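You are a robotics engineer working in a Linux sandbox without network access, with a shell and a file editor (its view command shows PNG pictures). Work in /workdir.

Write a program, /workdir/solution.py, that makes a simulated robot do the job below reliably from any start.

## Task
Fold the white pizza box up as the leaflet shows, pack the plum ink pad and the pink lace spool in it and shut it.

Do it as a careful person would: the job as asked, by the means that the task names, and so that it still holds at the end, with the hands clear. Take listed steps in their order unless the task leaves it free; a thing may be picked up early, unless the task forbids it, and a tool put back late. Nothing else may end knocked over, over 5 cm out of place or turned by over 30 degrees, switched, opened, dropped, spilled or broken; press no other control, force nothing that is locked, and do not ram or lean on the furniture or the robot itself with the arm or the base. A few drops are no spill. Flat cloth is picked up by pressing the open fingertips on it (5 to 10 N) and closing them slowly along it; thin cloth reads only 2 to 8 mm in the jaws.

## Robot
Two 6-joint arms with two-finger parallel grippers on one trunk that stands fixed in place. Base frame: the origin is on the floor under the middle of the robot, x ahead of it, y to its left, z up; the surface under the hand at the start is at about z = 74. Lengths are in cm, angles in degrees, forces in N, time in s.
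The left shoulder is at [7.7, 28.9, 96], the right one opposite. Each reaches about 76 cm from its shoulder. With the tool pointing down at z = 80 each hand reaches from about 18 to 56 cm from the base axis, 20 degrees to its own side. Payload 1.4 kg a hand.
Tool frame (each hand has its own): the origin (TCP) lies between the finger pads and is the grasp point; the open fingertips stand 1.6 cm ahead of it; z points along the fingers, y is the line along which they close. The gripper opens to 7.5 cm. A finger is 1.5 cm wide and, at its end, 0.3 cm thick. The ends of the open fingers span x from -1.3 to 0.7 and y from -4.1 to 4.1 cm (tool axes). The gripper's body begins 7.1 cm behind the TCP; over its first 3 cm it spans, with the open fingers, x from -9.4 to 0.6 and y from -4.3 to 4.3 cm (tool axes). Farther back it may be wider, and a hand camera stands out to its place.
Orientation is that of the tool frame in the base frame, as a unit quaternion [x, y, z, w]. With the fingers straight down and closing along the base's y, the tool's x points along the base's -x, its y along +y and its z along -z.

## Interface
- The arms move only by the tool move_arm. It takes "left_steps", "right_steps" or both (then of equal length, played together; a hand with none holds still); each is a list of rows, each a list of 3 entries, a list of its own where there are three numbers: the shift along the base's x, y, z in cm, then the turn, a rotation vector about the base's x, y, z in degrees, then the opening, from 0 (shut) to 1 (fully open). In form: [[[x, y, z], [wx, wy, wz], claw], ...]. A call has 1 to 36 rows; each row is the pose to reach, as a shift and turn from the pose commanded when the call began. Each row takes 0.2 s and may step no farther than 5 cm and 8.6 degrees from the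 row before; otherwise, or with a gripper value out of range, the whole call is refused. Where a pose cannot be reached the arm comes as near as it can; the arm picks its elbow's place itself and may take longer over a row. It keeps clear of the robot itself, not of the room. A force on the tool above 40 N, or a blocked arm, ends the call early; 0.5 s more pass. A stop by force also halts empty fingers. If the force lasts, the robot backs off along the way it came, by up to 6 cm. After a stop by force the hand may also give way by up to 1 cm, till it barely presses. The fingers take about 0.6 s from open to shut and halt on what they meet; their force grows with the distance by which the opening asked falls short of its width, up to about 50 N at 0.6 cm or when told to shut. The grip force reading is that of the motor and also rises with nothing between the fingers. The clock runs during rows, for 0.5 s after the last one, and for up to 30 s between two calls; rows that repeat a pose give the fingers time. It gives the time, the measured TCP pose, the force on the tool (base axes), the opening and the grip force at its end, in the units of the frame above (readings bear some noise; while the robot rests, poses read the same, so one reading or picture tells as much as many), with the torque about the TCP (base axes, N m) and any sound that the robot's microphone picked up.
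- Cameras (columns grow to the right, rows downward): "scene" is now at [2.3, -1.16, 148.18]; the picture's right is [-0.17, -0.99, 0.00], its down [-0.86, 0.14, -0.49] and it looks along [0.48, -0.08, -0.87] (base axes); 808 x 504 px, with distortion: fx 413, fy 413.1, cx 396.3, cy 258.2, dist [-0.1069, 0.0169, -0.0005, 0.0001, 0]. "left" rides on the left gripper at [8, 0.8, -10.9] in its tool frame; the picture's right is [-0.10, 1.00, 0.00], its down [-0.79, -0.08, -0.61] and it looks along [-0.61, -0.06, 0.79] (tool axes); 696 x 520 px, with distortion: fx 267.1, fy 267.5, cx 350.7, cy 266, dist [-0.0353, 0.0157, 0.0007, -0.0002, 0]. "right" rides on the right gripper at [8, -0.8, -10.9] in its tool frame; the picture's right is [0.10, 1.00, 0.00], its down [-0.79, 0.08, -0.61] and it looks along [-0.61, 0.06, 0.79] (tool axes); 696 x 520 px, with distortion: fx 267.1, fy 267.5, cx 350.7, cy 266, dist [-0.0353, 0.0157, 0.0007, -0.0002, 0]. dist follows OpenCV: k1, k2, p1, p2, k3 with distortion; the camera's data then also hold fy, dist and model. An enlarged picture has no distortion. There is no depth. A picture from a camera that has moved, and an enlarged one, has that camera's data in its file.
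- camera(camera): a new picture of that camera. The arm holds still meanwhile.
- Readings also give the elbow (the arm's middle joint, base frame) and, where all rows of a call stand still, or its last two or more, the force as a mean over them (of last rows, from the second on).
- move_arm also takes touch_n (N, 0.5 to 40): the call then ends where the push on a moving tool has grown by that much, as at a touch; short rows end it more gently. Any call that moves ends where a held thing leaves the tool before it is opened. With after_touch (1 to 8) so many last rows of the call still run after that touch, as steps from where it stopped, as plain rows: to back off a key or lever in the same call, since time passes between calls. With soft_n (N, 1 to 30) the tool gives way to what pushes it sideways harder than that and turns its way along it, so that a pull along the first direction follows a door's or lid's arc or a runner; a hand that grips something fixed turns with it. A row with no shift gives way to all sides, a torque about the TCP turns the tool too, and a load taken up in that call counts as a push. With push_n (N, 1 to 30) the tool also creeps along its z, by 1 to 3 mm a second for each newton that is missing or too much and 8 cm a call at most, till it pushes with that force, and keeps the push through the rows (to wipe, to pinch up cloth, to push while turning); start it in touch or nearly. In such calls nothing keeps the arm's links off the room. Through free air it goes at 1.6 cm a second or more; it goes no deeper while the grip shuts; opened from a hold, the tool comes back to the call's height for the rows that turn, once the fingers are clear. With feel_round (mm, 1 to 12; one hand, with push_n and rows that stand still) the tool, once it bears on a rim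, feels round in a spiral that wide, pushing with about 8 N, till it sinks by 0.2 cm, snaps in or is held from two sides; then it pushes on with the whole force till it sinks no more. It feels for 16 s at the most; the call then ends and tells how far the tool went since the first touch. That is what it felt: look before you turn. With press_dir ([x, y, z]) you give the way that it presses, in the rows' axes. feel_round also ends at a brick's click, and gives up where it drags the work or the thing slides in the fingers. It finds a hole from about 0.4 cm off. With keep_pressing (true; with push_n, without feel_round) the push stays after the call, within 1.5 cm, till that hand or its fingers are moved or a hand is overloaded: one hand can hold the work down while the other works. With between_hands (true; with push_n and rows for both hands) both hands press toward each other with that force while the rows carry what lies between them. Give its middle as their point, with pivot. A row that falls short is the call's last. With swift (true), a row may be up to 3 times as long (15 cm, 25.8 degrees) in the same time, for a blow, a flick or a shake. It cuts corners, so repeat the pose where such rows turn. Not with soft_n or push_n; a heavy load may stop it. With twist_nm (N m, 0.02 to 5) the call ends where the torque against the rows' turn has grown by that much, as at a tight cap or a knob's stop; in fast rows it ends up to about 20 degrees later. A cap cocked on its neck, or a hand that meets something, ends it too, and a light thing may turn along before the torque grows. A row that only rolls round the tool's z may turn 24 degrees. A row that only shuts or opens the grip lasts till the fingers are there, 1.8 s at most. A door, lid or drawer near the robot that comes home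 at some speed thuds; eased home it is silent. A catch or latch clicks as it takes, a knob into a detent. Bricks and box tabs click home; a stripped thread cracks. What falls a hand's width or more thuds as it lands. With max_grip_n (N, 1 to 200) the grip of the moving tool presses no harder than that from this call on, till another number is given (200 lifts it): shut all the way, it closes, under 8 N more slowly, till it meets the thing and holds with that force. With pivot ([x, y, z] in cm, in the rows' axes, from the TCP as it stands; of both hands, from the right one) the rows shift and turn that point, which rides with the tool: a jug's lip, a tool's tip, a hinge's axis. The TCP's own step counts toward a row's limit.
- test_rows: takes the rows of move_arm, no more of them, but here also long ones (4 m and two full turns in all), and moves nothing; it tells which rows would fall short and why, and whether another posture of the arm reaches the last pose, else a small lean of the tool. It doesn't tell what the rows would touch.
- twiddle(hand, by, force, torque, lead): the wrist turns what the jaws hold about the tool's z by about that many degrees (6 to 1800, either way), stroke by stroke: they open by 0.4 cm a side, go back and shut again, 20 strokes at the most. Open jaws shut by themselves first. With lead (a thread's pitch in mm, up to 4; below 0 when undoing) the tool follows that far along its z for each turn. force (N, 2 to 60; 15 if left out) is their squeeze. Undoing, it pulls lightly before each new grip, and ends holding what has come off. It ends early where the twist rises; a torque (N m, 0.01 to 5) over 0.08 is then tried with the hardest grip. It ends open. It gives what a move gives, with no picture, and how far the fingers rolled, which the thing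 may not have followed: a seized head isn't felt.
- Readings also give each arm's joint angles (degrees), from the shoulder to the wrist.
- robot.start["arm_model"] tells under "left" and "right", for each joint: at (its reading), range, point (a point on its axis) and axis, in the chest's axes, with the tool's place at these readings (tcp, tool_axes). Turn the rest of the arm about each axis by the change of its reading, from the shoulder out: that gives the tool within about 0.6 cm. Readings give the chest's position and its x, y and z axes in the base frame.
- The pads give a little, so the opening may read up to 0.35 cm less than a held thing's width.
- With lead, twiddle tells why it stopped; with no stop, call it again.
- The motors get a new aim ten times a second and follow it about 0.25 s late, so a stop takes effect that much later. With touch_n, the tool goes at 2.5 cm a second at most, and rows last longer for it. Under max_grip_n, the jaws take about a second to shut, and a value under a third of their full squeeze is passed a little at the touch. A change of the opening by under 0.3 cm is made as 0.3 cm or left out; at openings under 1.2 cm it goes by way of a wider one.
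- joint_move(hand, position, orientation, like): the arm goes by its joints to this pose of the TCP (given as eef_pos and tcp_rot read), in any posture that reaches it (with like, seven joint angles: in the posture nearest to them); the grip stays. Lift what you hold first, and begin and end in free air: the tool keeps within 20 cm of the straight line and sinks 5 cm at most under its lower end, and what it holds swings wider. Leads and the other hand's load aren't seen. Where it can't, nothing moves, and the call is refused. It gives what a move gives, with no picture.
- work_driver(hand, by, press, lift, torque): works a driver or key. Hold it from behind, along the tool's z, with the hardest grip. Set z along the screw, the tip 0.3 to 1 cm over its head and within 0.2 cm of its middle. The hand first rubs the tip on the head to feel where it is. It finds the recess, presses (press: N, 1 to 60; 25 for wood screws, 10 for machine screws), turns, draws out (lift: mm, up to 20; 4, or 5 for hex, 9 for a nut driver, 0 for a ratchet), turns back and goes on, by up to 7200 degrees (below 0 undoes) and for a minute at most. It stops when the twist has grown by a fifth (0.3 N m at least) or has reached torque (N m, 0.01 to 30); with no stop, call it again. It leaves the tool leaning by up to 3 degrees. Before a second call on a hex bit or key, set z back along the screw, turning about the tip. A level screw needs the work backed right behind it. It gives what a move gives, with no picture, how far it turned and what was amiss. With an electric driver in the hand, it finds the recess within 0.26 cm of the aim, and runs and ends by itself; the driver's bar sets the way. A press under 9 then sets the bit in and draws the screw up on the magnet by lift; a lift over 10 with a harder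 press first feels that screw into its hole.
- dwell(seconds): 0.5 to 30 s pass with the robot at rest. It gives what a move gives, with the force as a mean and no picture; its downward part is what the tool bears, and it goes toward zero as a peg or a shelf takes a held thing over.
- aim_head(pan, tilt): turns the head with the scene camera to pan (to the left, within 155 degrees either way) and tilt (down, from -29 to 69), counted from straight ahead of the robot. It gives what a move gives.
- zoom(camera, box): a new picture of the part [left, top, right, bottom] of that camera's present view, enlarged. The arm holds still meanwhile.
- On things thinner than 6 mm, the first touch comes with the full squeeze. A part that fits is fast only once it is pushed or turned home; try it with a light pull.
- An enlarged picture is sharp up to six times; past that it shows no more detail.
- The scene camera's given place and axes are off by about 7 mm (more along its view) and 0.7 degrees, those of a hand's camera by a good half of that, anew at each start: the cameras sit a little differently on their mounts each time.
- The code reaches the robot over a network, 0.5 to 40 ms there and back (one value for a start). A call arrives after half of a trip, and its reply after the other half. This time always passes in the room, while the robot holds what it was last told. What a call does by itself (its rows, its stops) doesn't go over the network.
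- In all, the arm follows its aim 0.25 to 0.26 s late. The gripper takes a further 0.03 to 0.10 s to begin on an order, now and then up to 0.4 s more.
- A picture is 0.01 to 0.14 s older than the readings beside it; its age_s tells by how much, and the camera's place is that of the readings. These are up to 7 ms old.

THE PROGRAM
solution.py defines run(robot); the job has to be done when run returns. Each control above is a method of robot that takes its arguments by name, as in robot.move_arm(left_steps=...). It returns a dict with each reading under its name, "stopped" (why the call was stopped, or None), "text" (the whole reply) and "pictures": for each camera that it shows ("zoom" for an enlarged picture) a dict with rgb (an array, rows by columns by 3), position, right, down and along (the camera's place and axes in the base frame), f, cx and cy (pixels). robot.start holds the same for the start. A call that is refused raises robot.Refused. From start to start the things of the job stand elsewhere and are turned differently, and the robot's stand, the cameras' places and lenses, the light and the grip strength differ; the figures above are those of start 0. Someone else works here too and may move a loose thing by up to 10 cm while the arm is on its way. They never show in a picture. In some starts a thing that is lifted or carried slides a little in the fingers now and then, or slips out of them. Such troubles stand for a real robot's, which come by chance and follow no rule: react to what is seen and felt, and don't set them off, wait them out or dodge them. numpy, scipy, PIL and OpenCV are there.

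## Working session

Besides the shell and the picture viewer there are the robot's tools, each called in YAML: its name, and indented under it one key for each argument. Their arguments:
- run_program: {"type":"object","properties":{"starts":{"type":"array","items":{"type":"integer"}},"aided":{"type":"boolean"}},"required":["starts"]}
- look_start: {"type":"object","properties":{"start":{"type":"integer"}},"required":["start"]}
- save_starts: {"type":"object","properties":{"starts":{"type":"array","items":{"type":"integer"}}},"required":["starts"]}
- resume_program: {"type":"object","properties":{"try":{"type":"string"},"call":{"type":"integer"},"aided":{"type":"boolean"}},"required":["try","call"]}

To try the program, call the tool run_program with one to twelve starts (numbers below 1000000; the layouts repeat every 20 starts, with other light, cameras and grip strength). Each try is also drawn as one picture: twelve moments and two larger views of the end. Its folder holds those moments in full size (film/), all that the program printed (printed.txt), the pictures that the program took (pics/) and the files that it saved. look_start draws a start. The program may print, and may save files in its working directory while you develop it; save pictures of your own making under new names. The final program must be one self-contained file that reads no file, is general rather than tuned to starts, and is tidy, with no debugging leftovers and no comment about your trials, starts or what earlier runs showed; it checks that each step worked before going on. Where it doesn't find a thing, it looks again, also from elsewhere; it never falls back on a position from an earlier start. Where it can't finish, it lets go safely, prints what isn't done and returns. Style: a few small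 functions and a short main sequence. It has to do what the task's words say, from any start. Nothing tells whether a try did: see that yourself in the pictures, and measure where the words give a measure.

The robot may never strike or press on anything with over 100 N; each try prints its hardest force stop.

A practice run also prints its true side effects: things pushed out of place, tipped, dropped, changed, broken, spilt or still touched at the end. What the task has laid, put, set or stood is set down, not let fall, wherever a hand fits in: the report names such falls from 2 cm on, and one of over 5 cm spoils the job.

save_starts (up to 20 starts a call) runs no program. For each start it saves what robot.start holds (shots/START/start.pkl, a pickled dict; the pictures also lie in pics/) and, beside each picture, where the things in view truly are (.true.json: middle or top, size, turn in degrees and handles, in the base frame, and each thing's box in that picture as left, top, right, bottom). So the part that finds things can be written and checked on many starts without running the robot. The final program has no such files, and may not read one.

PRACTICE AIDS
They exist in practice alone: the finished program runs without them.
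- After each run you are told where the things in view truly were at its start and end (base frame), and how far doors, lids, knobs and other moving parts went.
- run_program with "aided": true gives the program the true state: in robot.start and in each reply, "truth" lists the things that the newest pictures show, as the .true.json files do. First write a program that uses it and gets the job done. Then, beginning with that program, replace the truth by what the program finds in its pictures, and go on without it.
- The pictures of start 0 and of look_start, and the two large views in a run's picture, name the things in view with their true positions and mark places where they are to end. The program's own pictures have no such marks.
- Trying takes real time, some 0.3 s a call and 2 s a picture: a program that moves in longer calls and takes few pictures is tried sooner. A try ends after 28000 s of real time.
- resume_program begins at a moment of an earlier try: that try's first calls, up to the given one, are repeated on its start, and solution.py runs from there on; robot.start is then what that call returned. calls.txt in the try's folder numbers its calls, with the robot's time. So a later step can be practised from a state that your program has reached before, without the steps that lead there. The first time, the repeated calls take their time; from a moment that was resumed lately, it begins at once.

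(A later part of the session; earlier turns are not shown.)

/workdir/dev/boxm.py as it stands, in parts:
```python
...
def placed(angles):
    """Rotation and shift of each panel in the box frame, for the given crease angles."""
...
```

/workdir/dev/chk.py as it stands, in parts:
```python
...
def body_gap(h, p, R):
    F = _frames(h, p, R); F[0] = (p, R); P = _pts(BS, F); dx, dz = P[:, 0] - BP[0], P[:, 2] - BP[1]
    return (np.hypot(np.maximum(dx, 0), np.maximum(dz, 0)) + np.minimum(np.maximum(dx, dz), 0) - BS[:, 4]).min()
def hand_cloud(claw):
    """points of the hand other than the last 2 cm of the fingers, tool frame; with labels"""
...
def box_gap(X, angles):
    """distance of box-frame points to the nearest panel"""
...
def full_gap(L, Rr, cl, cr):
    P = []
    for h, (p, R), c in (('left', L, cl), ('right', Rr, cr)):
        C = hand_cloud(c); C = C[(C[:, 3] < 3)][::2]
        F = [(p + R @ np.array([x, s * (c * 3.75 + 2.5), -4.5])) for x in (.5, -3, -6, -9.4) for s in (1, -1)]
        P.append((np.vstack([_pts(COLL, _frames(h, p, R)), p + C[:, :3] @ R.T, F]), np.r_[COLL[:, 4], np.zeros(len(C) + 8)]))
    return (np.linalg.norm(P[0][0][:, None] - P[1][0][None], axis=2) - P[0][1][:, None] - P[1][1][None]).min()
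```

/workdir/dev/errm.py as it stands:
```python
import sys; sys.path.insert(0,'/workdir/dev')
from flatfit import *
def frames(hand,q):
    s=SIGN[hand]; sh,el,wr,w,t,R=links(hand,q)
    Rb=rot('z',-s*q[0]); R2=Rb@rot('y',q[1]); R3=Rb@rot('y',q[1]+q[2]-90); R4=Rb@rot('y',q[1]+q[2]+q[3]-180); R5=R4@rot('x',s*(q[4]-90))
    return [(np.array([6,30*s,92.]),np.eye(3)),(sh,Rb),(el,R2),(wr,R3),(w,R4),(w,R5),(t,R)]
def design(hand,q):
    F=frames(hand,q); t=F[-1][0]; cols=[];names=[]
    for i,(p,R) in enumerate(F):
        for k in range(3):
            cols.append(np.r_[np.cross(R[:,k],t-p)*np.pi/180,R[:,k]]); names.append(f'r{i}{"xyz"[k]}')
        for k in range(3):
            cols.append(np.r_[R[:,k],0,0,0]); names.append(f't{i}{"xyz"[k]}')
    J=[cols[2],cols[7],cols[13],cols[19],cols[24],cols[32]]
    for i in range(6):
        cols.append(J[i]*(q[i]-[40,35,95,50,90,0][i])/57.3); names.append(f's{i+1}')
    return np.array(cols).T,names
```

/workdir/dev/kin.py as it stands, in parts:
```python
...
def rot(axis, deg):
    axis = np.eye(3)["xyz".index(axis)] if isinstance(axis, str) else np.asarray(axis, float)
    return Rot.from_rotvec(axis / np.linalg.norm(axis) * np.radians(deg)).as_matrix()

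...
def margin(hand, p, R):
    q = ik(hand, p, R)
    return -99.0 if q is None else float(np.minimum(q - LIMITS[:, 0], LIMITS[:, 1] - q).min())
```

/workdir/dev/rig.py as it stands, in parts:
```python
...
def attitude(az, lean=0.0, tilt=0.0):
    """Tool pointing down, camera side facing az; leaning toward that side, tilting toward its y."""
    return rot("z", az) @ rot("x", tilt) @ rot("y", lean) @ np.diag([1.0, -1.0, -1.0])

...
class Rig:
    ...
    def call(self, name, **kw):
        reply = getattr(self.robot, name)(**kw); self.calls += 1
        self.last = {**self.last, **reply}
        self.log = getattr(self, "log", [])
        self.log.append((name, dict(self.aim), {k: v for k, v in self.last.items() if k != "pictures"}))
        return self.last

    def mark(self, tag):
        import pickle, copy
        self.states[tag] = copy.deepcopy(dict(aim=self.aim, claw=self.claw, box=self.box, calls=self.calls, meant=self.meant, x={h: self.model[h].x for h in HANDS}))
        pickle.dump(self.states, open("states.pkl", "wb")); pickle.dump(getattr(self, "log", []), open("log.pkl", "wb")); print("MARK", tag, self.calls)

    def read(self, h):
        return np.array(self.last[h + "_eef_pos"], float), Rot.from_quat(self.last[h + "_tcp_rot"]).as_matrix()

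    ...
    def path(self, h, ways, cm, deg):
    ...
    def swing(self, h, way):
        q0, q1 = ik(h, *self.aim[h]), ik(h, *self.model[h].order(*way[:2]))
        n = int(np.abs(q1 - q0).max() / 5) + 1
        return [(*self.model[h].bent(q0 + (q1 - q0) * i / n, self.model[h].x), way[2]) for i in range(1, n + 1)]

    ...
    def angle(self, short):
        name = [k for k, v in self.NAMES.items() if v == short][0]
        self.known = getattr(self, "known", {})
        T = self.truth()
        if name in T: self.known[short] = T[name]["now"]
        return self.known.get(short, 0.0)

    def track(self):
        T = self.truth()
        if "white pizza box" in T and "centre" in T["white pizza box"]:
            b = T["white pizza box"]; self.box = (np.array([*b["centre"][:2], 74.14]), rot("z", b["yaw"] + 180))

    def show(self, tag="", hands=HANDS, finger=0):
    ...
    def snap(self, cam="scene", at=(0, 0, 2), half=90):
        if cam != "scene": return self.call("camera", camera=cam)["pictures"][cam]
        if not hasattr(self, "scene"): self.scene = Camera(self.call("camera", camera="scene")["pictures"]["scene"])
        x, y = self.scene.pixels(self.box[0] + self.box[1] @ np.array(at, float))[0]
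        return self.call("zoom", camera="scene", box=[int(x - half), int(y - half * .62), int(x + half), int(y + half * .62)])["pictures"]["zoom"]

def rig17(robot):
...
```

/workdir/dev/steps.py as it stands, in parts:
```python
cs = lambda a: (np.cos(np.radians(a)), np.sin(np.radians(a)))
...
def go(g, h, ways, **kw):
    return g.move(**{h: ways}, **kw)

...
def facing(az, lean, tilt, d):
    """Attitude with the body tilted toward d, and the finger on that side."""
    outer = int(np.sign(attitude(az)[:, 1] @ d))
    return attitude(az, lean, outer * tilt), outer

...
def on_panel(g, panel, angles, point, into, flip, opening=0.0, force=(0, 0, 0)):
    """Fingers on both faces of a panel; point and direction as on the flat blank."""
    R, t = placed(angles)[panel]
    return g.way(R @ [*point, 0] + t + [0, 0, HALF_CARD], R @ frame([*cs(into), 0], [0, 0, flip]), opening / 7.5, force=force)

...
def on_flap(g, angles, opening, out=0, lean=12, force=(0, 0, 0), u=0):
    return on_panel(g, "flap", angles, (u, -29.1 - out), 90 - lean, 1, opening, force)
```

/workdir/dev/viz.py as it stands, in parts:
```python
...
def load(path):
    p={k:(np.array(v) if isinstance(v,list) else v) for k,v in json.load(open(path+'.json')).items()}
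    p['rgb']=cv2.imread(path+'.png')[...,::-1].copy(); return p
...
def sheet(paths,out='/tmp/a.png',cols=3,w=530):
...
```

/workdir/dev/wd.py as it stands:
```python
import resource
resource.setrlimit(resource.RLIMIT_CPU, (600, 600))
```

View /workdir/start0/pics/000_scene.png

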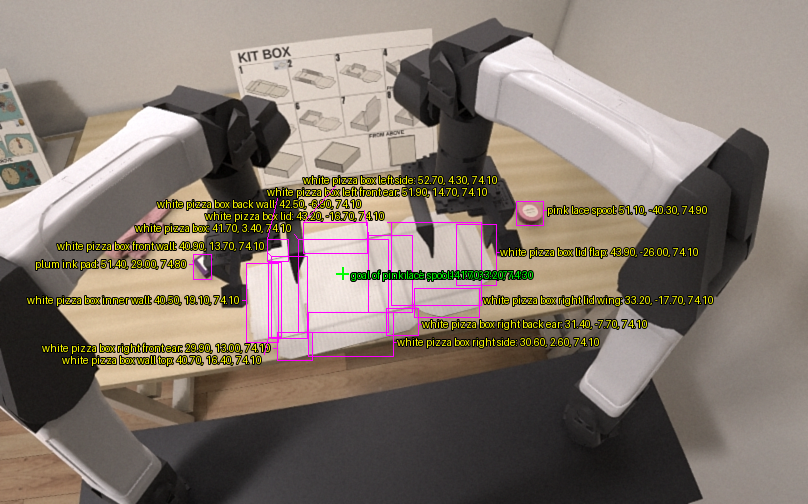

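```bash
cd /workdir; cat >> dev/steps.py <<'EOF'

def twist_wing2(g, s, lam, top=146, a0=30, rise=None):
    h, wing = "right", "far wing" if s > 0 else "near wing"
    back, lid = g.angle("back"), g.angle("lid")
    def W(a, opening, out=0, flat=0, k=0):
        now = {"back": back, "lid": lid + (0 if rise is None else k * (rise - back - lid))}
        into = 90 + s * lam
        p, *rest = on_panel(g, wing, {**now, wing: a}, np.array([s * 10.2, -23.9]) - out * np.array(cs(into)), into, s, opening)
        return (p - flat * 3 * cs(a)[1] * g.box[1] @ placed(now)["lid"][0][:, 2], *rest)
    go(g, h, g.swing(h, W(a0, 7, 3.5, 1)) + [W(a0, 7, 0, 1)]); g.show("astride", [h])
    go(g, h, [W(a0, 7 * k, 0, k) for k in np.linspace(1, 0, 5)] + [W(a0, 0)] * 2, max_grip_n=200); g.show(f"grip {g.last['right_grip_force']}", [h])
    go(g, h, [W(a, 0, k=(a - a0) / (top - a0)) for a in np.linspace(a0, top, 18)], deg=8); g.show(f"wing {top}", [h])
    g.call("dwell", seconds=7)
    go(g, h, [W(a, 0, k=1) for a in np.linspace(top, 90, 8)] + [W(90, 2.5, k=1)] * 4 + [W(90, 2.5, 4, k=1)], deg=8); g.show("rest", [])
EOF
cat > dev/e34.py <<'EOF'
def run(robot):
    g = rig17(robot); g.expect = {"far": 89, "near": 89, "front": 90, "top": 80, "inner": 100, "lid": 28, "back": 9, "far wing": 82, **{f"{a} {b} ear": 85 for a in ("far", "near") for b in ("front", "back")}}
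    g.track(); h = "right"
    A = lambda b, l, f=0: {"back": b, "lid": l, "flap": f}
    b0, l0 = g.angle("back"), g.angle("lid")
    go(g, h, g.swing(h, on_flap(g, A(b0, l0), 6, 4)) + [on_flap(g, A(b0, l0), 6)] + [on_flap(g, A(b0, l0), 0)] * 5); g.show("grip", [h])
    g.expect.update(back=15, lid=70)
    go(g, h, [on_flap(g, A(b0 + (15 - b0) * k, l0 + (85 - l0) * k), 0) for k in np.linspace(0, 1, 10)], cm=2); g.show("up", [h])
    g.call("dwell", seconds=3)
    go(g, h, [on_flap(g, A(15, 72), 0)] + [on_flap(g, A(15, 72), 6)] * 4 + [on_flap(g, A(15, 72), 6, 4)]); g.show("free", []); g.mark("up")
    g.track(); twist_wing2(g, -1, 20, top=144, a0=10); g.expect["near wing"] = 86; g.mark("wing2")
    g.track(); b0, l0 = g.angle("back"), g.angle("lid")
    F = lambda b, l, f, o, out=0: on_flap(g, A(b, l, f), o, out, lean=30)
    go(g, h, g.swing(h, F(b0, l0, 0, 6, 4)) + [F(b0, l0, 0, 6)] + [F(b0, l0, 0, 0)] * 5); g.show("grip", [h])
    g.expect.update(back=3, lid=5, flap=140)
    for part in np.split(np.linspace(0, 1, 21), 3):
        go(g, h, [F(b0 + (3 - b0) * k, l0 + (5 - l0) * k, 140 * k, 0) for k in part], cm=2); g.show("flap", [h])
    g.call("dwell", seconds=7)
    go(g, h, [F(3 + 7 * k, 5 + 45 * k, 140 - 55 * k, 0) for k in np.linspace(0, 1, 9)] + [F(10, 50, 85, 3)] * 4 + [F(10, 50, 85, 3, 4)], cm=2); g.show("rest", [h]); g.mark("flap")
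    g.snap(at=(0, -8, 6), half=170)
EOF
timeout 120 python3 dev/mk.py e34.py 044_start17 wing1
```

```text
resume call 153
dry ok, rows 174
run:582 {'rjoint': (6.8, [41.0, 44.0, 53.0, 81.0, 104.0, 44.0])}
twist_wing2:569<run:585 {'arms': (-3.4, ''), 'TRUE': (-4.0, ''), 'rjoint': (-0.7, [41.0, 53.0, 56.0, 89.0, 85.0, 1.0]), 'rbox': (-0.0, 'flap/1')}
twist_wing2:571<run:585 {'rjoint': (-0.8, [55.0, 45.0, 59.0, 89.0, 96.0, -30.0]), 'rbox': (-0.0, 'flap/1'), 'TRUE': (-3.5, ''), 'arms': (-3.4, '')}
run:588 {'rjoint': (2.2, [53.0, 43.0, 62.0, 86.0, 97.0, -25.0]), 'arms': (0.4, ''), 'TRUE': (-1.6, '')}
run:591 {'TRUE': (-1.9, ''), 'arms': (1.3, '')}
run:593 {'arms': (-3.0, ''), 'TRUE': (-5.5, ''), 'rjoint': (-17.7, [51.0, 61.0, 45.0, 106.0, 144.0, 56.0])}
```

```bash
cd /workdir; cat > dev/reach.py <<'EOF'
"""nominal margins of poses; import from scripts"""
import sys,pickle,os,numpy as np
D='/workdir/dev/'
STATE=None
exec(''.join(open(D+f).read()+'\n' for f in ['kin.py','boxm.py','cal.py','rig.py','steps.py','chk.py']))
class R0: start=pickle.load(open('/workdir/shots/17/start.pkl','rb'))
g=Rig(R0)
TRAY={"far": 89, "near": 89, "front": 90, "top": 80, "inner": 100, **{f"{a} {b} ear": 85 for a in ("far", "near") for b in ("front", "back")}}
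def place(x,y,yaw): g.box=(np.array([x,y,74.14]),rot('z',yaw))
def score(h,ways,other=None,angles=None):
    """joint, body, arms, box"""
    w=[99,9.9,9.9,9.9]
    for i,way in enumerate(ways):
        p,R,c=way[:3]; m=margin(h,p,R); w[0]=min(w[0],m)
        if m<-50: return [-99,0,0,0]
        w[1]=min(w[1],body_gap(h,p,R))
        if other is not None:
            a,b=((p,R),other[:2]) if h=='left' else (other[:2],(p,R)); ca,cb=(c,other[2]) if h=='left' else (other[2],c)
            w[2]=min(w[2],full_gap(a,b,ca,cb))
        if angles:
            C=hand_cloud(c); X=(p+C[:,:3]@R.T-g.box[0])@g.box[1]; X=X[C[:,3]>0]
            w[3]=min(w[3],box_gap(X,{**TRAY,**angles[i]})[0],X[:,2].min()+.14)
    return w
fmt=lambda w:'     ---        ' if w[0]<-50 else '%3.0f %3.0f %3.0f %4.1f'%tuple(w)
def wing_ways(s,lam,back,e0,e1,a0=10,top=144):
    wing="far wing" if s>0 else "near wing"; into=90+s*lam; ways=[];ang=[]
    for k,out in [(0,3.5)]+[(k,0) for k in np.linspace(0,1,6)]:
        A={"back":back,"lid":e0+(e1-e0)*k-back,wing:a0+(top-a0)*k}
        ways.append(on_panel(g,wing,A,np.array([s*10.2,-23.9])-out*np.array(cs(into)),into,s,5 if out else 0)); ang.append(A)
    return ways,ang
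EOF
cat > /tmp/t1.py <<'EOF'
exec(open('/workdir/dev/reach.py').read())
for s,lam in ((1,12),(1,22),(-1,12),(-1,22)):
  for e in (60,80):
    print('wing',s,'lam',lam,'elev',e)
    for y in (-8,-2,4):
        row=[]
        for x in (33,36,39,42):
            place(x,y,0); L=g.way((-1,7.56,1.3),attitude(180,10),0.1)
            W,A=wing_ways(s,lam,15,e,e); row.append(fmt(score('right',W,L,A)))
        print('  y=%3d '%y+' | '.join(row))
for y in (-8,-2,4):
    row=[]
    for x in (33,36,39,42):
        place(x,y,0); row.append(fmt(score('left',[g.way((-1,7.56,1.3),attitude(180,10),0.1)])))
    print('L y=%3d '%y+' | '.join(row))
EOF
timeout 500 python3 /tmp/t1.py
```

```text
wing 1 lam 12 elev 60
  y= -8 -19  10   8  0.0 |      ---         |      ---         |      ---        
  y= -2  -6  10   9  0.0 | -10  10   9  0.0 |      ---         |      ---        
  y=  4   5  10   9  0.0 |  -7  10   9  0.0 |      ---         |      ---        
wing 1 lam 12 elev 80
  y= -8  -4  10   2  0.0 |      ---         |      ---         |      ---        
  y= -2  -6  10   2  0.0 |      ---         |      ---         |      ---        
  y=  4      ---         |      ---         |      ---         |      ---        
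wing 1 lam 22 elev 60
  y= -8      ---         |      ---         |      ---         |      ---        
  y= -2      ---         |      ---         |      ---         |      ---        
  y=  4      ---         |      ---         |      ---         |      ---        
wing 1 lam 22 elev 80
  y= -8      ---         |      ---         |      ---         |      ---        
  y= -2      ---         |      ---         |      ---         |      ---        
  y=  4      ---         |      ---         |      ---         |      ---        
wing -1 lam 12 elev 60
  y= -8      ---         |      ---         |      ---         |      ---        
  y= -2 -34   2  10  0.0 | -37   2  10  0.0 | -39   4  10  0.0 | -40   6  10  0.0
  y=  4  -1   2  10  0.0 | -10   2  10  0.0 | -16   4  10  0.0 | -20   6  10  0.0
wing -1 lam 12 elev 80
  y= -8 -13   3   3  0.0 | -21   4   3  0.0 | -27   5   3  0.0 | -31   7   3  0.0
  y= -2   5   3   3  0.0 |  -4   4   3  0.0 | -10   5   3  0.0 | -15   7   3  0.0
  y=  4  14   3   3  0.0 |   7   4   3  0.0 |   1   5   3  0.0 |  -4   7   3  0.0
wing -1 lam 22 elev 60
  y= -8      ---         |      ---         |      ---         |      ---        
  y= -2  -9   1  10 -0.1 | -20   1  10 -0.1 | -26   2  10 -0.1 | -29   4  10 -0.1
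  y=  4  -0   1   9 -0.1 |   2   1   9 -0.1 |  -4   2   9 -0.1 | -10   4   9 -0.1
wing -1 lam 22 elev 80
  y= -8   0   2   0 -0.1 | -12   2   0 -0.1 | -19   3   0 -0.1 | -25   5   0 -0.1
  y= -2  12   2   0 -0.1 |   5   2   0 -0.1 |  -3   3   0 -0.1 | -10   5   0 -0.1
  y=  4  15   2  -0 -0.1 |  11   2  -0 -0.1 |   7   3  -0 -0.1 |   1   5  -0 -0.1
L y= -8  53   4  10  9.9 |  50   7  10  9.9 |  47  10  10  9.9 |  43  10  10  9.9
L y= -2  59   4  10  9.9 |  57   7  10  9.9 |  54  10  10  9.9 |  50  10  10  9.9
L y=  4  48   4  10  9.9 |  55   7  10  9.9 |  59  10  10  9.9 |  56  10  10  9.9
```

```bash
cd /workdir; cat >> dev/reach.py <<'EOF'
def wing_ways(s,lam,back,e0,e1,flip,a0=10,top=144,pt=(10.0,-24.2),n=6):
    wing="far wing" if s>0 else "near wing"; into=90+s*lam; ways=[];ang=[]
    for k,out in [(0,3)]+[(k,0) for k in np.linspace(0,1,n)]:
        A={"back":back,"lid":e0+(e1-e0)*k-back,wing:a0+(top-a0)*k}
        ways.append(on_panel(g,wing,A,np.array([s*pt[0],pt[1]])-out*np.array(cs(into)),into,flip,5 if out else 0)); ang.append(A)
    return ways,ang
EOF
cat > /tmp/t1.py <<'EOF'
exec(open('/workdir/dev/reach.py').read())
place(38,0,0)
print('box clearance by lam, flip, point')
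for pt in ((10,-24.2),(10,-24.6),(10.6,-24.2),(11,-23.9)):
  for flip in (1,-1):
    row=[]
    for lam in (-10,0,10,20,30,40):
        W,A=wing_ways(1,lam,15,70,70,flip,pt=pt,n=15); m=9
        for way,a in zip(W,A):
            C=hand_cloud(way[2]); C=np.vstack([C]+[[ (x,y,-5.3,1) for x in np.linspace(-9.4,.6,25) for y in np.linspace(-4.3,4.3,21)]]); X=(way[0]+C[:,:3]@way[1].T-g.box[0])@g.box[1]; X=X[C[:,3]>0]
            m=min(m,box_gap(X,{**TRAY,**a})[0])
        row.append('%5.1f'%m)
    print(pt,flip,' '.join(row))
EOF
timeout 500 python3 /tmp/t1.py
```

```text
box clearance by lam, flip, point
(10, -24.2) 1  -0.1  -0.1  -0.1  -0.1  -0.1   0.0
(10, -24.2) -1  -0.1  -0.1  -0.1  -0.1  -0.1  -0.1
(10, -24.6) 1  -0.1  -0.1  -0.1  -0.1  -0.1   0.0
(10, -24.6) -1  -0.1  -0.1  -0.1  -0.1  -0.1  -0.1
(10.6, -24.2) 1  -0.1  -0.1  -0.1  -0.1  -0.1   0.4
(10.6, -24.2) -1  -0.1  -0.1  -0.1  -0.1  -0.1  -0.1
(11, -23.9) 1  -0.1  -0.1  -0.1  -0.1   0.0   0.6
(11, -23.9) -1  -0.1  -0.1  -0.1  -0.1  -0.1  -0.1
```

```bash
cd /workdir; python3 - <<'EOF'
import sys; sys.path.insert(0,'dev')
from viz import *
import glob
f=sorted(glob.glob('runs/044_start17/film/*.png'))
print(cv2.imread(f[0]).shape)
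sheet([f[1],f[3],f[5],'runs/044_start17/pics/213_zoom.png'],cols=2,w=760)
EOF
cat dev/g3.py | head -50
```

```text
(400, 640, 3)
import sys; sys.path.insert(0,'/workdir/dev')
from errm import *
def rv(v): return Rot.from_rotvec(np.array(v),degrees=True).as_matrix()
def ax(k,a):
    a=np.radians(a);c,s=np.cos(a),np.sin(a);R=np.zeros((len(a),3,3));i,j=(k+1)%3,(k+2)%3
    R[:,k,k]=1;R[:,i,i]=c;R[:,j,j]=c;R[:,j,i]=s;R[:,i,j]=-s;return R
def model(h,Q,th):
    s=SIGN[h]; E=th[:42].reshape(7,6); sc=th[42:48]; g=th[48:52]; sn=th[52:64]
    L=[links(h,q) for q in Q] if False else None
    a2=np.radians(Q[:,1]);a3=np.radians(Q[:,1]+Q[:,2]-90);a4=np.radians(Q[:,1]+Q[:,2]+Q[:,3]-180)
    m4=-np.sin(a4)*.3; m3=np.cos(a3-.24)*.7+m4; m2=np.sin(a2)+m3
    q=Q+sc*(Q-[40,35,95,50,90,0])/57.3+np.sin(np.radians(Q))*sn[:6]+np.cos(np.radians(Q))*sn[6:]
    q=q+np.c_[0*m2,g[0]*m2,g[1]*m3,g[2]*m4/.3,g[3]*np.sin(np.radians(Q[:,4]-90)),0*m2]
    steps=[([6,30*s,92.],2,-s*q[:,0]),([2,0,4.],1,q[:,1]),([0,0,26.4],1,q[:,2]-90),([24.5,0,6.],1,q[:,3]-90),([0,0,-7.4],0,s*(q[:,4]-90)),([0,0,0.],2,s*q[:,5])]
    R=np.tile(np.eye(3),(len(Q),1,1));p=np.zeros((len(Q),3))
    for e,(t,k,a) in zip(E,steps):
        p=p+R@(np.array(t)+e[3:]);R=R@rv(e[:3])@ax(k,a)
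    R=R@DOWN; p=p+R@(WRIST_TO_TCP+E[6,3:]); return p,R@rv(E[6,:3])
def prior(kind):
    E=np.full((7,6),1e-3); E[0]=[.5,.5,3,2,2,2]
    for i,k in zip(range(1,6),(1,1,1,0,2)): E[i,k]=3
    E[6]=[.5,.5,.5,.3,.3,.3]
    if 'L' in kind: E=np.maximum(E,[.4,.4,.4,.15,.15,.15])
    if 'T' in kind: E[0,:2]=2
    return np.r_[E.ravel(),[.5 if 'S' in kind else 1e-3]*6,[.5 if 'G' in kind else 1e-3]*4,[.5 if 'N' in kind else 1e-3]*12]
def res(h,Q,P,Rm,th):
    p,R=model(h,Q,th); return np.c_[p-P,Rot.from_matrix(R@Rm.transpose(0,2,1)).as_rotvec(degrees=True)]
W=np.array([1/.1]*3+[1/.2]*3)
def solve(h,Q,P,Rm,pr):
    act=pr>.01
    def full(z): th=np.zeros(len(pr)); th[act]=z*pr[act]; return th
    return full(least_squares(lambda z:np.r_[(res(h,Q,P,Rm,full(z))*W).ravel(),z],np.zeros(act.sum()),max_nfev=8).x)
if __name__=='__main__':
 for run in('005_start17','005_start37'):
  for h in('left','right'):
    X,good,D=pickle.load(open(f'/tmp/cal_{run}_{h}.pkl','rb'))
    Q=np.array([d[1] for d in D])[good];P=(np.array([d[2] for d in D])+X[:,:3])[good];Rm=(rv(X[:,3:])@np.array([d[3] for d in D]))[good]
    for kind in('','T','G','L','S','N','LG','LSG','LNG'):
        pr=prior(kind); cv=[]
        for f in range(2):
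            m=np.arange(len(Q))%2==f
            cv.append(res(h,Q[~m],P[~m],Rm[~m],solve(h,Q[m],P[m],Rm[m],pr)))
        th=solve(h,Q,P,Rm,pr)
        print(run,h,kind.ljust(4),'cv',np.sqrt((np.vstack(cv)**2).mean(0)),'fit',res(h,Q,P,Rm,th).std(0))
        if kind=='G': E=th[:42].reshape(7,6); print('     base',E[0],'off',E[[1,2,3,4,5],[1,1,1,0,2]],'cam',E[6],'g',th[48:52])
```

View /tmp/a.png

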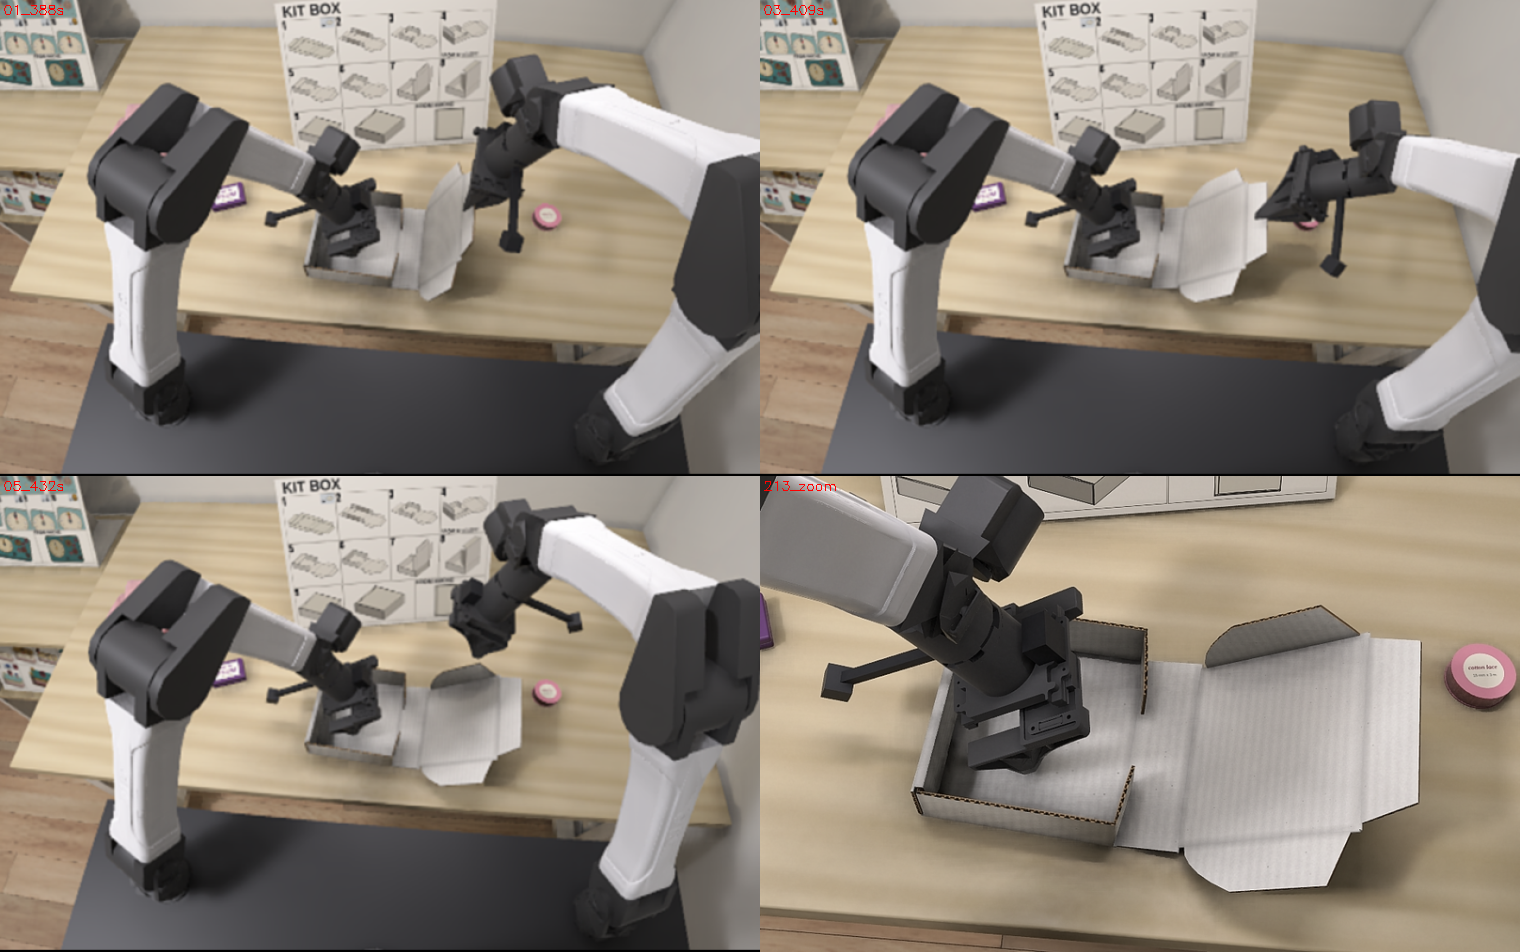

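```bash
cd /workdir; cat > /tmp/t1.py <<'EOF'
exec(open('/workdir/dev/reach.py').read())
from multiprocessing import Pool
import itertools
def best(a):
    x,y,yaw,s=a; place(x,y,yaw); L=g.way((-1,7.56,1.3),attitude(180,10),0.1); out=[]
    for lam,flip,e in itertools.product((0,12,24),(1,-1),(35,50,65,80)):
        W,A=wing_ways(s,lam,15,e,e,flip,n=5)
        j=min(margin('right',*w[:2]) for w in W)
        if j<-5: continue
        w=score('right',W,L)
        out.append((min(w[0],3*w[1]+3,3*w[2]),lam,flip,e,w))
    if not out: return '   ---         '
    b=max(out,key=lambda t:t[0]); return '%3.0f l%-2d %s e%d'%(b[0],b[1],'+' if b[2]>0 else '-',b[3])
if __name__=='__main__':
  xs=(33,36,39,42); ys=(-6,0,6,12,18)
  for yaw in (-20,-10,0,10):
    with Pool(2) as P: r=P.map(best,[(x,y,yaw,s) for y in ys for s in (1,-1) for x in xs])
    print('yaw',yaw,'far | near ; x=',xs)
    for i,y in enumerate(ys): print('y=%3d '%y+' |'.join(t.ljust(14) for t in r[i*8:i*8+4])+' ## '+' |'.join(t.ljust(14) for t in r[i*8+4:i*8+8]))
EOF
time timeout 550 python3 /tmp/t1.py
```

```text
yaw -20 far | near ; x= (33, 36, 39, 42)
y= -6  15 l0  + e80  | 15 l0  + e80  | 13 l0  + e80  | 11 l0  + e80  ##   7 l0  - e80  | 13 l0  - e80  | 13 l0  - e80  |  9 l12 - e65 
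y=  0  27 l12 + e65  | 24 l12 + e65  | 19 l12 + e65  | 18 l0  + e80  ##   7 l0  - e80  | 13 l0  - e80  | 19 l0  - e80  | 18 l0  - e80 
y=  6  30 l0  + e65  | 28 l12 + e65  | 28 l12 + e50  | 25 l12 + e50  ##   7 l0  - e80  | 13 l0  - e80  | 19 l0  - e80  | 19 l0  - e80 
y= 12  30 l0  + e65  | 30 l0  + e65  | 30 l0  + e50  | 30 l0  + e65  ##   7 l0  - e80  | 13 l0  - e80  | 18 l0  - e80  | 18 l0  - e65 
y= 18  30 l0  + e50  | 30 l0  + e50  | 30 l0  + e50  | 30 l0  + e50  ##   7 l0  - e80  | 13 l0  - e80  | 16 l0  - e65  | 18 l0  - e65 
yaw -10 far | near ; x= (33, 36, 39, 42)
y= -6   7 l12 + e80  |  3 l0  + e80  |  1 l0  + e80  | -0 l0  + e80  ##   8 l12 - e80  |  8 l12 - e80  | 11 l12 + e35  |  8 l0  + e35 
y=  0  14 l0  + e80  | 12 l0  + e80  | 10 l0  + e80  |  7 l0  + e80  ##  11 l0  - e80  | 10 l0  - e80  |  7 l24 - e65  | 10 l24 - e65 
y=  6  20 l12 + e65  | 16 l0  + e80  | 13 l12 + e50  |  9 l12 + e50  ##  11 l0  - e80  | 18 l0  - e80  | 13 l0  - e80  | 11 l12 - e65 
y= 12  28 l12 + e50  | 25 l12 + e50  | 22 l12 + e50  | 20 l12 + e35  ##  11 l0  - e80  | 18 l0  - e80  | 18 l0  - e80  | 16 l12 - e65 
y= 18  30 l0  + e65  | 30 l12 + e50  | 30 l12 + e35  | 28 l12 + e35  ##  11 l0  - e80  | 18 l0  - e80  | 18 l0  - e65  | 17 l0  - e80 
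yaw 0 far | near ; x= (33, 36, 39, 42)
y= -6  -2 l12 + e80  |   ---          |   ---          |   ---          ##  10 l12 + e35  | 13 l12 + e35  | 20 l0  + e35  | 18 l0  + e35 
y=  0   3 l0  + e80  |  1 l0  + e80  | -1 l0  + e80  |   ---          ##  10 l12 + e35  | 10 l0  + e35  |  6 l0  + e35  |  4 l12 + e35 
y=  6  11 l0  + e80  |  8 l0  + e80  | -2 l0  + e65  |   ---          ##   8 l12 - e65  |  7 l12 - e80  |  4 l24 - e65  | -2 l24 - e65 
y= 12  14 l12 + e50  |  9 l0  + e65  |  6 l0  + e65  | -2 l0  + e50  ##  13 l0  - e80  | 10 l12 - e65  | 10 l24 - e65  |  6 l24 - e65 
y= 18  21 l12 + e35  | 19 l12 + e35  |  9 l0  + e50  |  7 l0  + e50  ##  17 l0  - e80  | 12 l0  - e80  | 11 l12 - e65  | 11 l24 - e50 
yaw 10 far | near ; x= (33, 36, 39, 42)
y= -6    ---          |   ---          |   ---          |   ---          ##  17 l0  + e50  | 16 l12 + e35  | 13 l12 + e35  |  9 l0  + e50 
y=  0    ---          |   ---          |   ---          |   ---          ##  19 l0  + e35  | 19 l0  + e35  | 16 l0  + e35  | 14 l0  + e35 
y=  6  -0 l0  + e80  |   ---          |   ---          |   ---          ##   4 l12 + e35  |  3 l12 + e35  |  3 l12 + e35  |  3 l24 + e35 
y= 12  -1 l0  + e65  |   ---          |   ---          |   ---          ##   3 l24 - e65  | -3 l24 - e65  |   ---          |   ---         
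y= 18   0 l0  + e50  |   ---          |   ---          |   ---          ##   7 l24 - e65  |  2 l12 - e80  | -4 l24 - e50  |   ---         
real	0m18.504s
user	0m32.973s
sys	0m0.159s
```

```bash
cd /workdir; cat >> dev/reach.py <<'EOF'
def flap_ways(lam,flip,e0,e1,u=0,top=145,r=1.7,n=7,back=None):
    ways=[];ang=[]; into=90-lam
    for k,out in [(0,3)]+[(k,0) for k in np.linspace(0,1,n)]:
        e=e0+(e1-e0)*k; b=min(e,45) if back is None else back; A={"back":b,"lid":e-b,"flap":top*k,"far wing":86,"near wing":86}
        ways.append(on_panel(g,"flap",A,np.array([u,-27.5-r])-out*np.array(cs(into)),into,flip,5 if out else 0)); ang.append(A)
    return ways,ang
EOF
cat > /tmp/t1.py <<'EOF'
exec(open('/workdir/dev/reach.py').read())
from multiprocessing import Pool
import itertools
def best(a):
    x,y,yaw=a; place(x,y,yaw); L=g.way((-1,7.56,1.3),attitude(180,10),0.1); out=[]
    for e1 in (45,35,25,15,5):
      for lam,flip,e0 in itertools.product((-45,-30,-15,0,15,30,45),(1,-1),(45,70)):
        W,A=flap_ways(lam,flip,e0,e1,u=2*np.sign(lam),n=5)
        j=min(margin('right',*w[:2]) for w in W)
        if j<8: continue
        w=score('right',W,L,A)
        if w[1]>=2 and w[2]>=2 and w[3]>0: out.append((w[0],lam,flip,e0,w))
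      if out: b=max(out,key=lambda t:t[0]); return 'e1=%d j%.0f l%d%s e0=%d'%(e1,b[0],b[1],'+' if b[2]>0 else '-',b[3])
    return '---'
if __name__=='__main__':
  xs=(33,36,39,42); ys=(-6,0,6,12)
  for yaw in (-20,-10,0,10,20,35):
    with Pool(2) as P: r=P.map(best,[(x,y,yaw) for y in ys for x in xs])
    print('yaw',yaw,'x=',xs)
    for i,y in enumerate(ys): print('y=%3d '%y+' |'.join(t.ljust(22) for t in r[i*4:i*4+4]))
EOF
time timeout 570 python3 /tmp/t1.py
```

```text
yaw -20 x= (33, 36, 39, 42)
y= -6 ---                    |---                    |e1=15 j18 l30+ e0=70   |e1=25 j11 l45+ e0=70  
y=  0 ---                    |---                    |e1=5 j22 l30+ e0=70    |e1=15 j16 l45+ e0=70  
y=  6 ---                    |---                    |---                    |e1=5 j19 l45+ e0=70   
y= 12 ---                    |---                    |---                    |---                   
yaw -10 x= (33, 36, 39, 42)
y= -6 ---                    |e1=15 j18 l30+ e0=45   |e1=15 j17 l30+ e0=45   |e1=15 j16 l30+ e0=45  
y=  0 ---                    |e1=15 j16 l30+ e0=45   |e1=25 j9 l45+ e0=70    |e1=15 j17 l30+ e0=45  
y=  6 ---                    |e1=5 j21 l30+ e0=70    |e1=15 j16 l45+ e0=70   |e1=15 j14 l45+ e0=70  
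y= 12 ---                    |---                    |e1=5 j23 l45+ e0=70    |e1=5 j21 l45+ e0=70   
yaw 0 x= (33, 36, 39, 42)
y= -6 e1=15 j15 l30+ e0=45   |e1=25 j10 l45+ e0=45   |e1=25 j13 l45+ e0=45   |e1=25 j16 l45+ e0=45  
y=  0 e1=15 j18 l30+ e0=45   |e1=15 j17 l30+ e0=45   |e1=15 j16 l30+ e0=45   |e1=25 j9 l45+ e0=45   
y=  6 e1=15 j14 l30+ e0=45   |e1=15 j16 l30+ e0=45   |e1=15 j18 l30+ e0=45   |e1=15 j17 l30+ e0=45  
y= 12 e1=5 j19 l30+ e0=45    |e1=15 j14 l45+ e0=70   |e1=15 j13 l45+ e0=45   |e1=15 j12 l45+ e0=45  
yaw 10 x= (33, 36, 39, 42)
y= -6 e1=15 j18 l30+ e0=45   |e1=15 j20 l30+ e0=45   |e1=15 j21 l30+ e0=45   |e1=15 j22 l30+ e0=45  
y=  0 e1=25 j11 l45+ e0=45   |e1=25 j14 l45+ e0=45   |e1=25 j17 l45+ e0=45   |e1=25 j20 l45+ e0=45  
y=  6 e1=15 j16 l30+ e0=45   |e1=25 j8 l45+ e0=45    |e1=25 j11 l45+ e0=45   |e1=25 j13 l45+ e0=45  
y= 12 e1=15 j17 l30+ e0=45   |e1=15 j17 l30+ e0=45   |e1=15 j16 l30+ e0=45   |e1=25 j9 l45+ e0=45   
yaw 20 x= (33, 36, 39, 42)
y= -6 e1=15 j26 l30+ e0=45   |e1=15 j28 l30+ e0=45   |e1=15 j29 l30+ e0=70   |e1=15 j31 l30+ e0=70  
y=  0 e1=15 j20 l30+ e0=45   |e1=15 j21 l30+ e0=45   |e1=25 j9 l45+ e0=45    |e1=35 j8 l30+ e0=45   
y=  6 e1=25 j16 l45+ e0=45   |e1=25 j19 l45+ e0=45   |e1=25 j21 l45+ e0=45   |e1=25 j24 l45+ e0=45  
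y= 12 e1=25 j11 l45+ e0=45   |e1=25 j14 l45+ e0=45   |e1=35 j11 l45+ e0=45   |e1=35 j15 l45+ e0=45  
yaw 35 x= (33, 36, 39, 42)
y= -6 e1=15 j23 l30+ e0=70   |e1=15 j27 l30+ e0=70   |e1=15 j27 l30+ e0=70   |e1=15 j21 l30+ e0=70  
y=  0 e1=15 j32 l30+ e0=70   |e1=15 j34 l30+ e0=70   |e1=15 j31 l30+ e0=70   |e1=25 j12 l45+ e0=45  
y=  6 e1=25 j9 l45+ e0=45    |e1=25 j12 l45+ e0=45   |e1=25 j16 l45+ e0=45   |e1=35 j8 l45+ e0=45   
y= 12 e1=25 j20 l45+ e0=45   |e1=35 j12 l30+ e0=45   |e1=35 j15 l30+ e0=45   |e1=35 j16 l45+ e0=45  
real	0m34.510s
user	0m59.419s
sys	0m0.286s
```

```bash
cd /workdir; cat >> dev/steps.py <<'EOF'

def on_front(g, opening=0.0, w=1.3, force=(0, 0, 0)):
    return g.way((-1, 7.56, w), attitude(180, 10), opening / 7.5, force=force)

def carry(g, x, y, yaw):
    p0, R0 = g.box; a0 = np.degrees(np.arctan2(R0[1, 0], R0[0, 0])); ways = []
    for k in np.linspace(.2, 1, 5):
        g.box = (p0 + k * (np.array([x, y, p0[2]]) - p0), rot("z", a0 + k * (yaw - a0))); ways.append(on_front(g))
    go(g, "left", ways, cm=1.5, deg=4)

A3 = lambda b, l, f=0: {"back": b, "lid": l, "flap": f}

def on_back(g, b, tilt, r=4.3, out=0.0, N=0.0, T=0.0, opening=0.0, finger=0, lean=12):
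    c, n = cs(b); along, normal = np.array([0, -c, n]), np.array([0, n, c])
    R, outer = facing(180, lean, tilt, np.array([0, -1.0, 0]))
    return g.way(np.array([0, -7.9, .14]) + r * along - (.3 + out) * normal, R, opening / 7.5, finger * outer, force=N * normal + T * along)
EOF
cat > dev/e34.py <<'EOF'
def run(robot):
    g = rig17(robot); g.expect = {"far": 89, "near": 89, "front": 90, "top": 80, "inner": 100, "lid": 28, "back": 9, "far wing": 82, **{f"{a} {b} ear": 85 for a in ("far", "near") for b in ("front", "back")}}
    g.track(); h = "right"
    go(g, "left", [g.way((0, 1.3, w), attitude(100, 30), 1) for w in (.1, 1, 10)], cm=1.5)
    go(g, "left", g.swing("left", on_front(g, 4, 9)) + [on_front(g, 4)] + [on_front(g)] * 5, max_grip_n=200); g.show("pinch", ["left"])
    carry(g, 40, 6, -14); g.show("carried", ["left"]); g.track(); g.mark("fixed")
    b0, l0 = g.angle("back"), g.angle("lid")
    F = lambda b, l, f=0, o=0, out=0, pull=0, lean=12: on_flap(g, A3(b, l, f), o, out, lean, pull * np.array([0, -cs(b + l)[0], cs(b + l)[1]]))
    go(g, h, g.swing(h, F(b0, l0, 0, 6, 4)) + [F(b0, l0, 0, 6)] + [F(b0, l0)] * 5); g.show("grip", [h])
    g.expect.update(back=45, lid=45)
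    go(g, h, [F(b0 + (20 - b0) * k, l0 + (50 - l0) * k, pull=5 * k) for k in np.linspace(0, 1, 6)], cm=2); g.show("up")
    for b in (35, 50, 60):
        go(g, h, [F(b, 45, pull=10)] * 2, cm=1.5); g.show(f"b={b}")
    g.call("dwell", seconds=4)
    go(g, h, [F(45, 45, pull=5), F(32, 40)] + [F(32, 40, 0, 6)] * 4 + [F(32, 40, 0, 6, 4)], cm=2); g.show("free", []); g.mark("up")
    b0 = g.angle("back") if g.angle("back") != 45 else 30; g.expect.update(back=30, lid=36)
    go(g, h, g.swing(h, g.way((0, -30, 16), facing(180, 12, 50, np.array([0, -1.0, 0]))[0])) + [g.way((0, -22, 5), facing(180, 12, 55, np.array([0, -1.0, 0]))[0])])
    go(g, h, [on_back(g, b0, 55, 4.6, 1.2), on_back(g, b0, 55, 4.3, 0, 2)], cm=1.2); g.show("behind", [h])
    g.expect.update(back=90, lid=30)
    for part in (np.arange(b0 + 8, 65, 8), np.linspace(70, 92, 4)):
        go(g, h, [on_back(g, b, 55, 4.0, 0, 7) for b in part], cm=1); g.show("push")
    g.call("dwell", seconds=7); g.expect.update(back=50, lid=30)
    go(g, h, [on_back(g, b, 55) for b in (80, 65, 50)] + [g.way((0, -22, 6), facing(180, 12, 55, np.array([0, -1.0, 0]))[0]), g.way((0, -28, 18), attitude(200, 20))], cm=2); g.show("rest", []); g.mark("back")
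    g.snap(at=(0, -8, 6), half=170)
EOF
timeout 120 python3 dev/mk.py e34.py 044_start17 wing1
```

```text
resume call 153
run:603 {'rjoint': (6.8, [40.0, 37.0, 58.0, 81.0, 101.0, 54.0])}Traceback (most recent call last):
  File "/workdir/dev/mk.py", line 51, in <module>
    with contextlib.redirect_stdout(io.StringIO()): G['run'](f)
                                                    ~~~~~~~~^^^
  File "/workdir/solution.py", line 603, in run
    go(g, h, [F(b, 45, pull=10)] * 2, cm=1.5); g.show(f"b={b}")
    ~~^^^^^^^^^^^^^^^^^^^^^^^^^^^^^^^^^^^^^^^
  File "/workdir/solution.py", line 410, in go
    return g.move(**{h: ways}, **kw)
           ~~~~~~^^^^^^^^^^^^^^^^^^^
  File "/workdir/solution.py", line 330, in move
    paths = {h: self.path(h, w, cm, deg) for h, w in (("left", left), ("right", right)) if w}
                ~~~~~~~~~^^^^^^^^^^^^^^^
  File "/workdir/solution.py", line 313, in path
    p, R = self.model[h].order(p, R)
           ~~~~~~~~~~~~~~~~~~~^^^^^^
  File "/workdir/solution.py", line 207, in order
    got_p, got_R = self.true(aim_p, aim_R)
                   ~~~~~~~~~^^^^^^^^^^^^^^
  File "/workdir/solution.py", line 201, in true
    return self.bent(ik(self.hand, p, R), self.x)
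           ~~~~~~~~~^^^^^^^^^^^^^^^^^^^^^^^^^^^^^
  File "/workdir/solution.py", line 193, in bent
    wrist = -np.sin(np.radians(q[1] + q[2] + q[3] - 180))
                               ~^^^
TypeError: 'NoneType' object is not subscriptable
```

```bash
cd /workdir; cat > /tmp/t1.py <<'EOF'
exec(open('/workdir/dev/reach.py').read())
for yaw in (0,-14):
  place(40,6,yaw); L=g.way((-1,7.56,1.3),attitude(180,10),0.1)
  for lam,u in ((12,0),(25,0),(25,-2),(35,-2)):
    print(yaw,lam,u,' | '.join(fmt(score('right',[on_flap(g,A3(b,l),0,0,lam,u=u)],L,[A3(b,l)])) for b,l in ((0,25),(15,50),(35,45),(50,45),(60,45),(30,70))))
EOF
timeout 570 python3 /tmp/t1.py
```

```text
0 12 0  22  10  10  4.3 |  47  10  10  4.3 |  31  10  10  4.3 |   8  10   7  4.3 |      ---         |   5  10   5  4.3
0 25 0  23   9  10  3.8 |  50  10  10  3.8 |  47  10  10  3.8 |  27  10   7  3.8 |   7  10   3  3.8 |  24  10   5  3.8
0 25 -2  23   7  10  3.8 |  46  10  10  3.8 |  48  10  10  3.8 |  28  10   7  3.8 |   9  10   2  3.8 |  25  10   5  3.8
0 35 -2  20   6  10  3.2 |  35  10  10  3.2 |  54  10  10  3.2 |  40  10   6  3.2 |  23  10   1  3.2 |  37  10   4  3.2
-14 12 0  23   3  10  4.3 |  48  10  10  4.3 |  34  10  10  4.3 |   7  10   7  4.3 |      ---         |   2  10   6  4.3
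-14 25 0   7   1  10  3.8 |  37  10  10  3.8 |  45  10  10  3.8 |  19  10   7  3.8 |  -7  10   2  3.8 |  15  10   4  3.8
-14 25 -2   2  -1  10  3.8 |  34  10  10  3.8 |  44  10  10  3.8 |  19  10   6  3.8 |  -5  10   1  3.8 |  15  10   4  3.8
-14 35 -2  -6  -2  10  3.2 |  27   9  10  3.2 |  52  10  10  3.2 |  27  10   5  3.2 |   6  10  -1  3.2 |  23  10   3  3.2
```

```bash
cd /workdir; sed -i 's/pull=0, lean=12/pull=0, lean=25/; s/for b in (35, 50, 60):/for b in (35, 45, 55):/; s/F(b, 45, pull=10)/F(b, 38, pull=10)/; s/F(45, 45, pull=5), F(32, 40)\] + \[F(32, 40, 0, 6)\] \* 4 + \[F(32, 40, 0, 6, 4)\]/F(42, 38, pull=5), F(30, 36)] + [F(30, 36, 0, 6)] * 4 + [F(30, 36, 0, 6, 4)]/' dev/e34.py; timeout 120 python3 dev/mk.py e34.py 044_start17 wing1
```

```text
resume call 153
dry ok, rows 154
run:608 {'rbox': (-0.1, 'lid/1')}
run:613 {'rbox': (-0.1, 'lid/1')}
```

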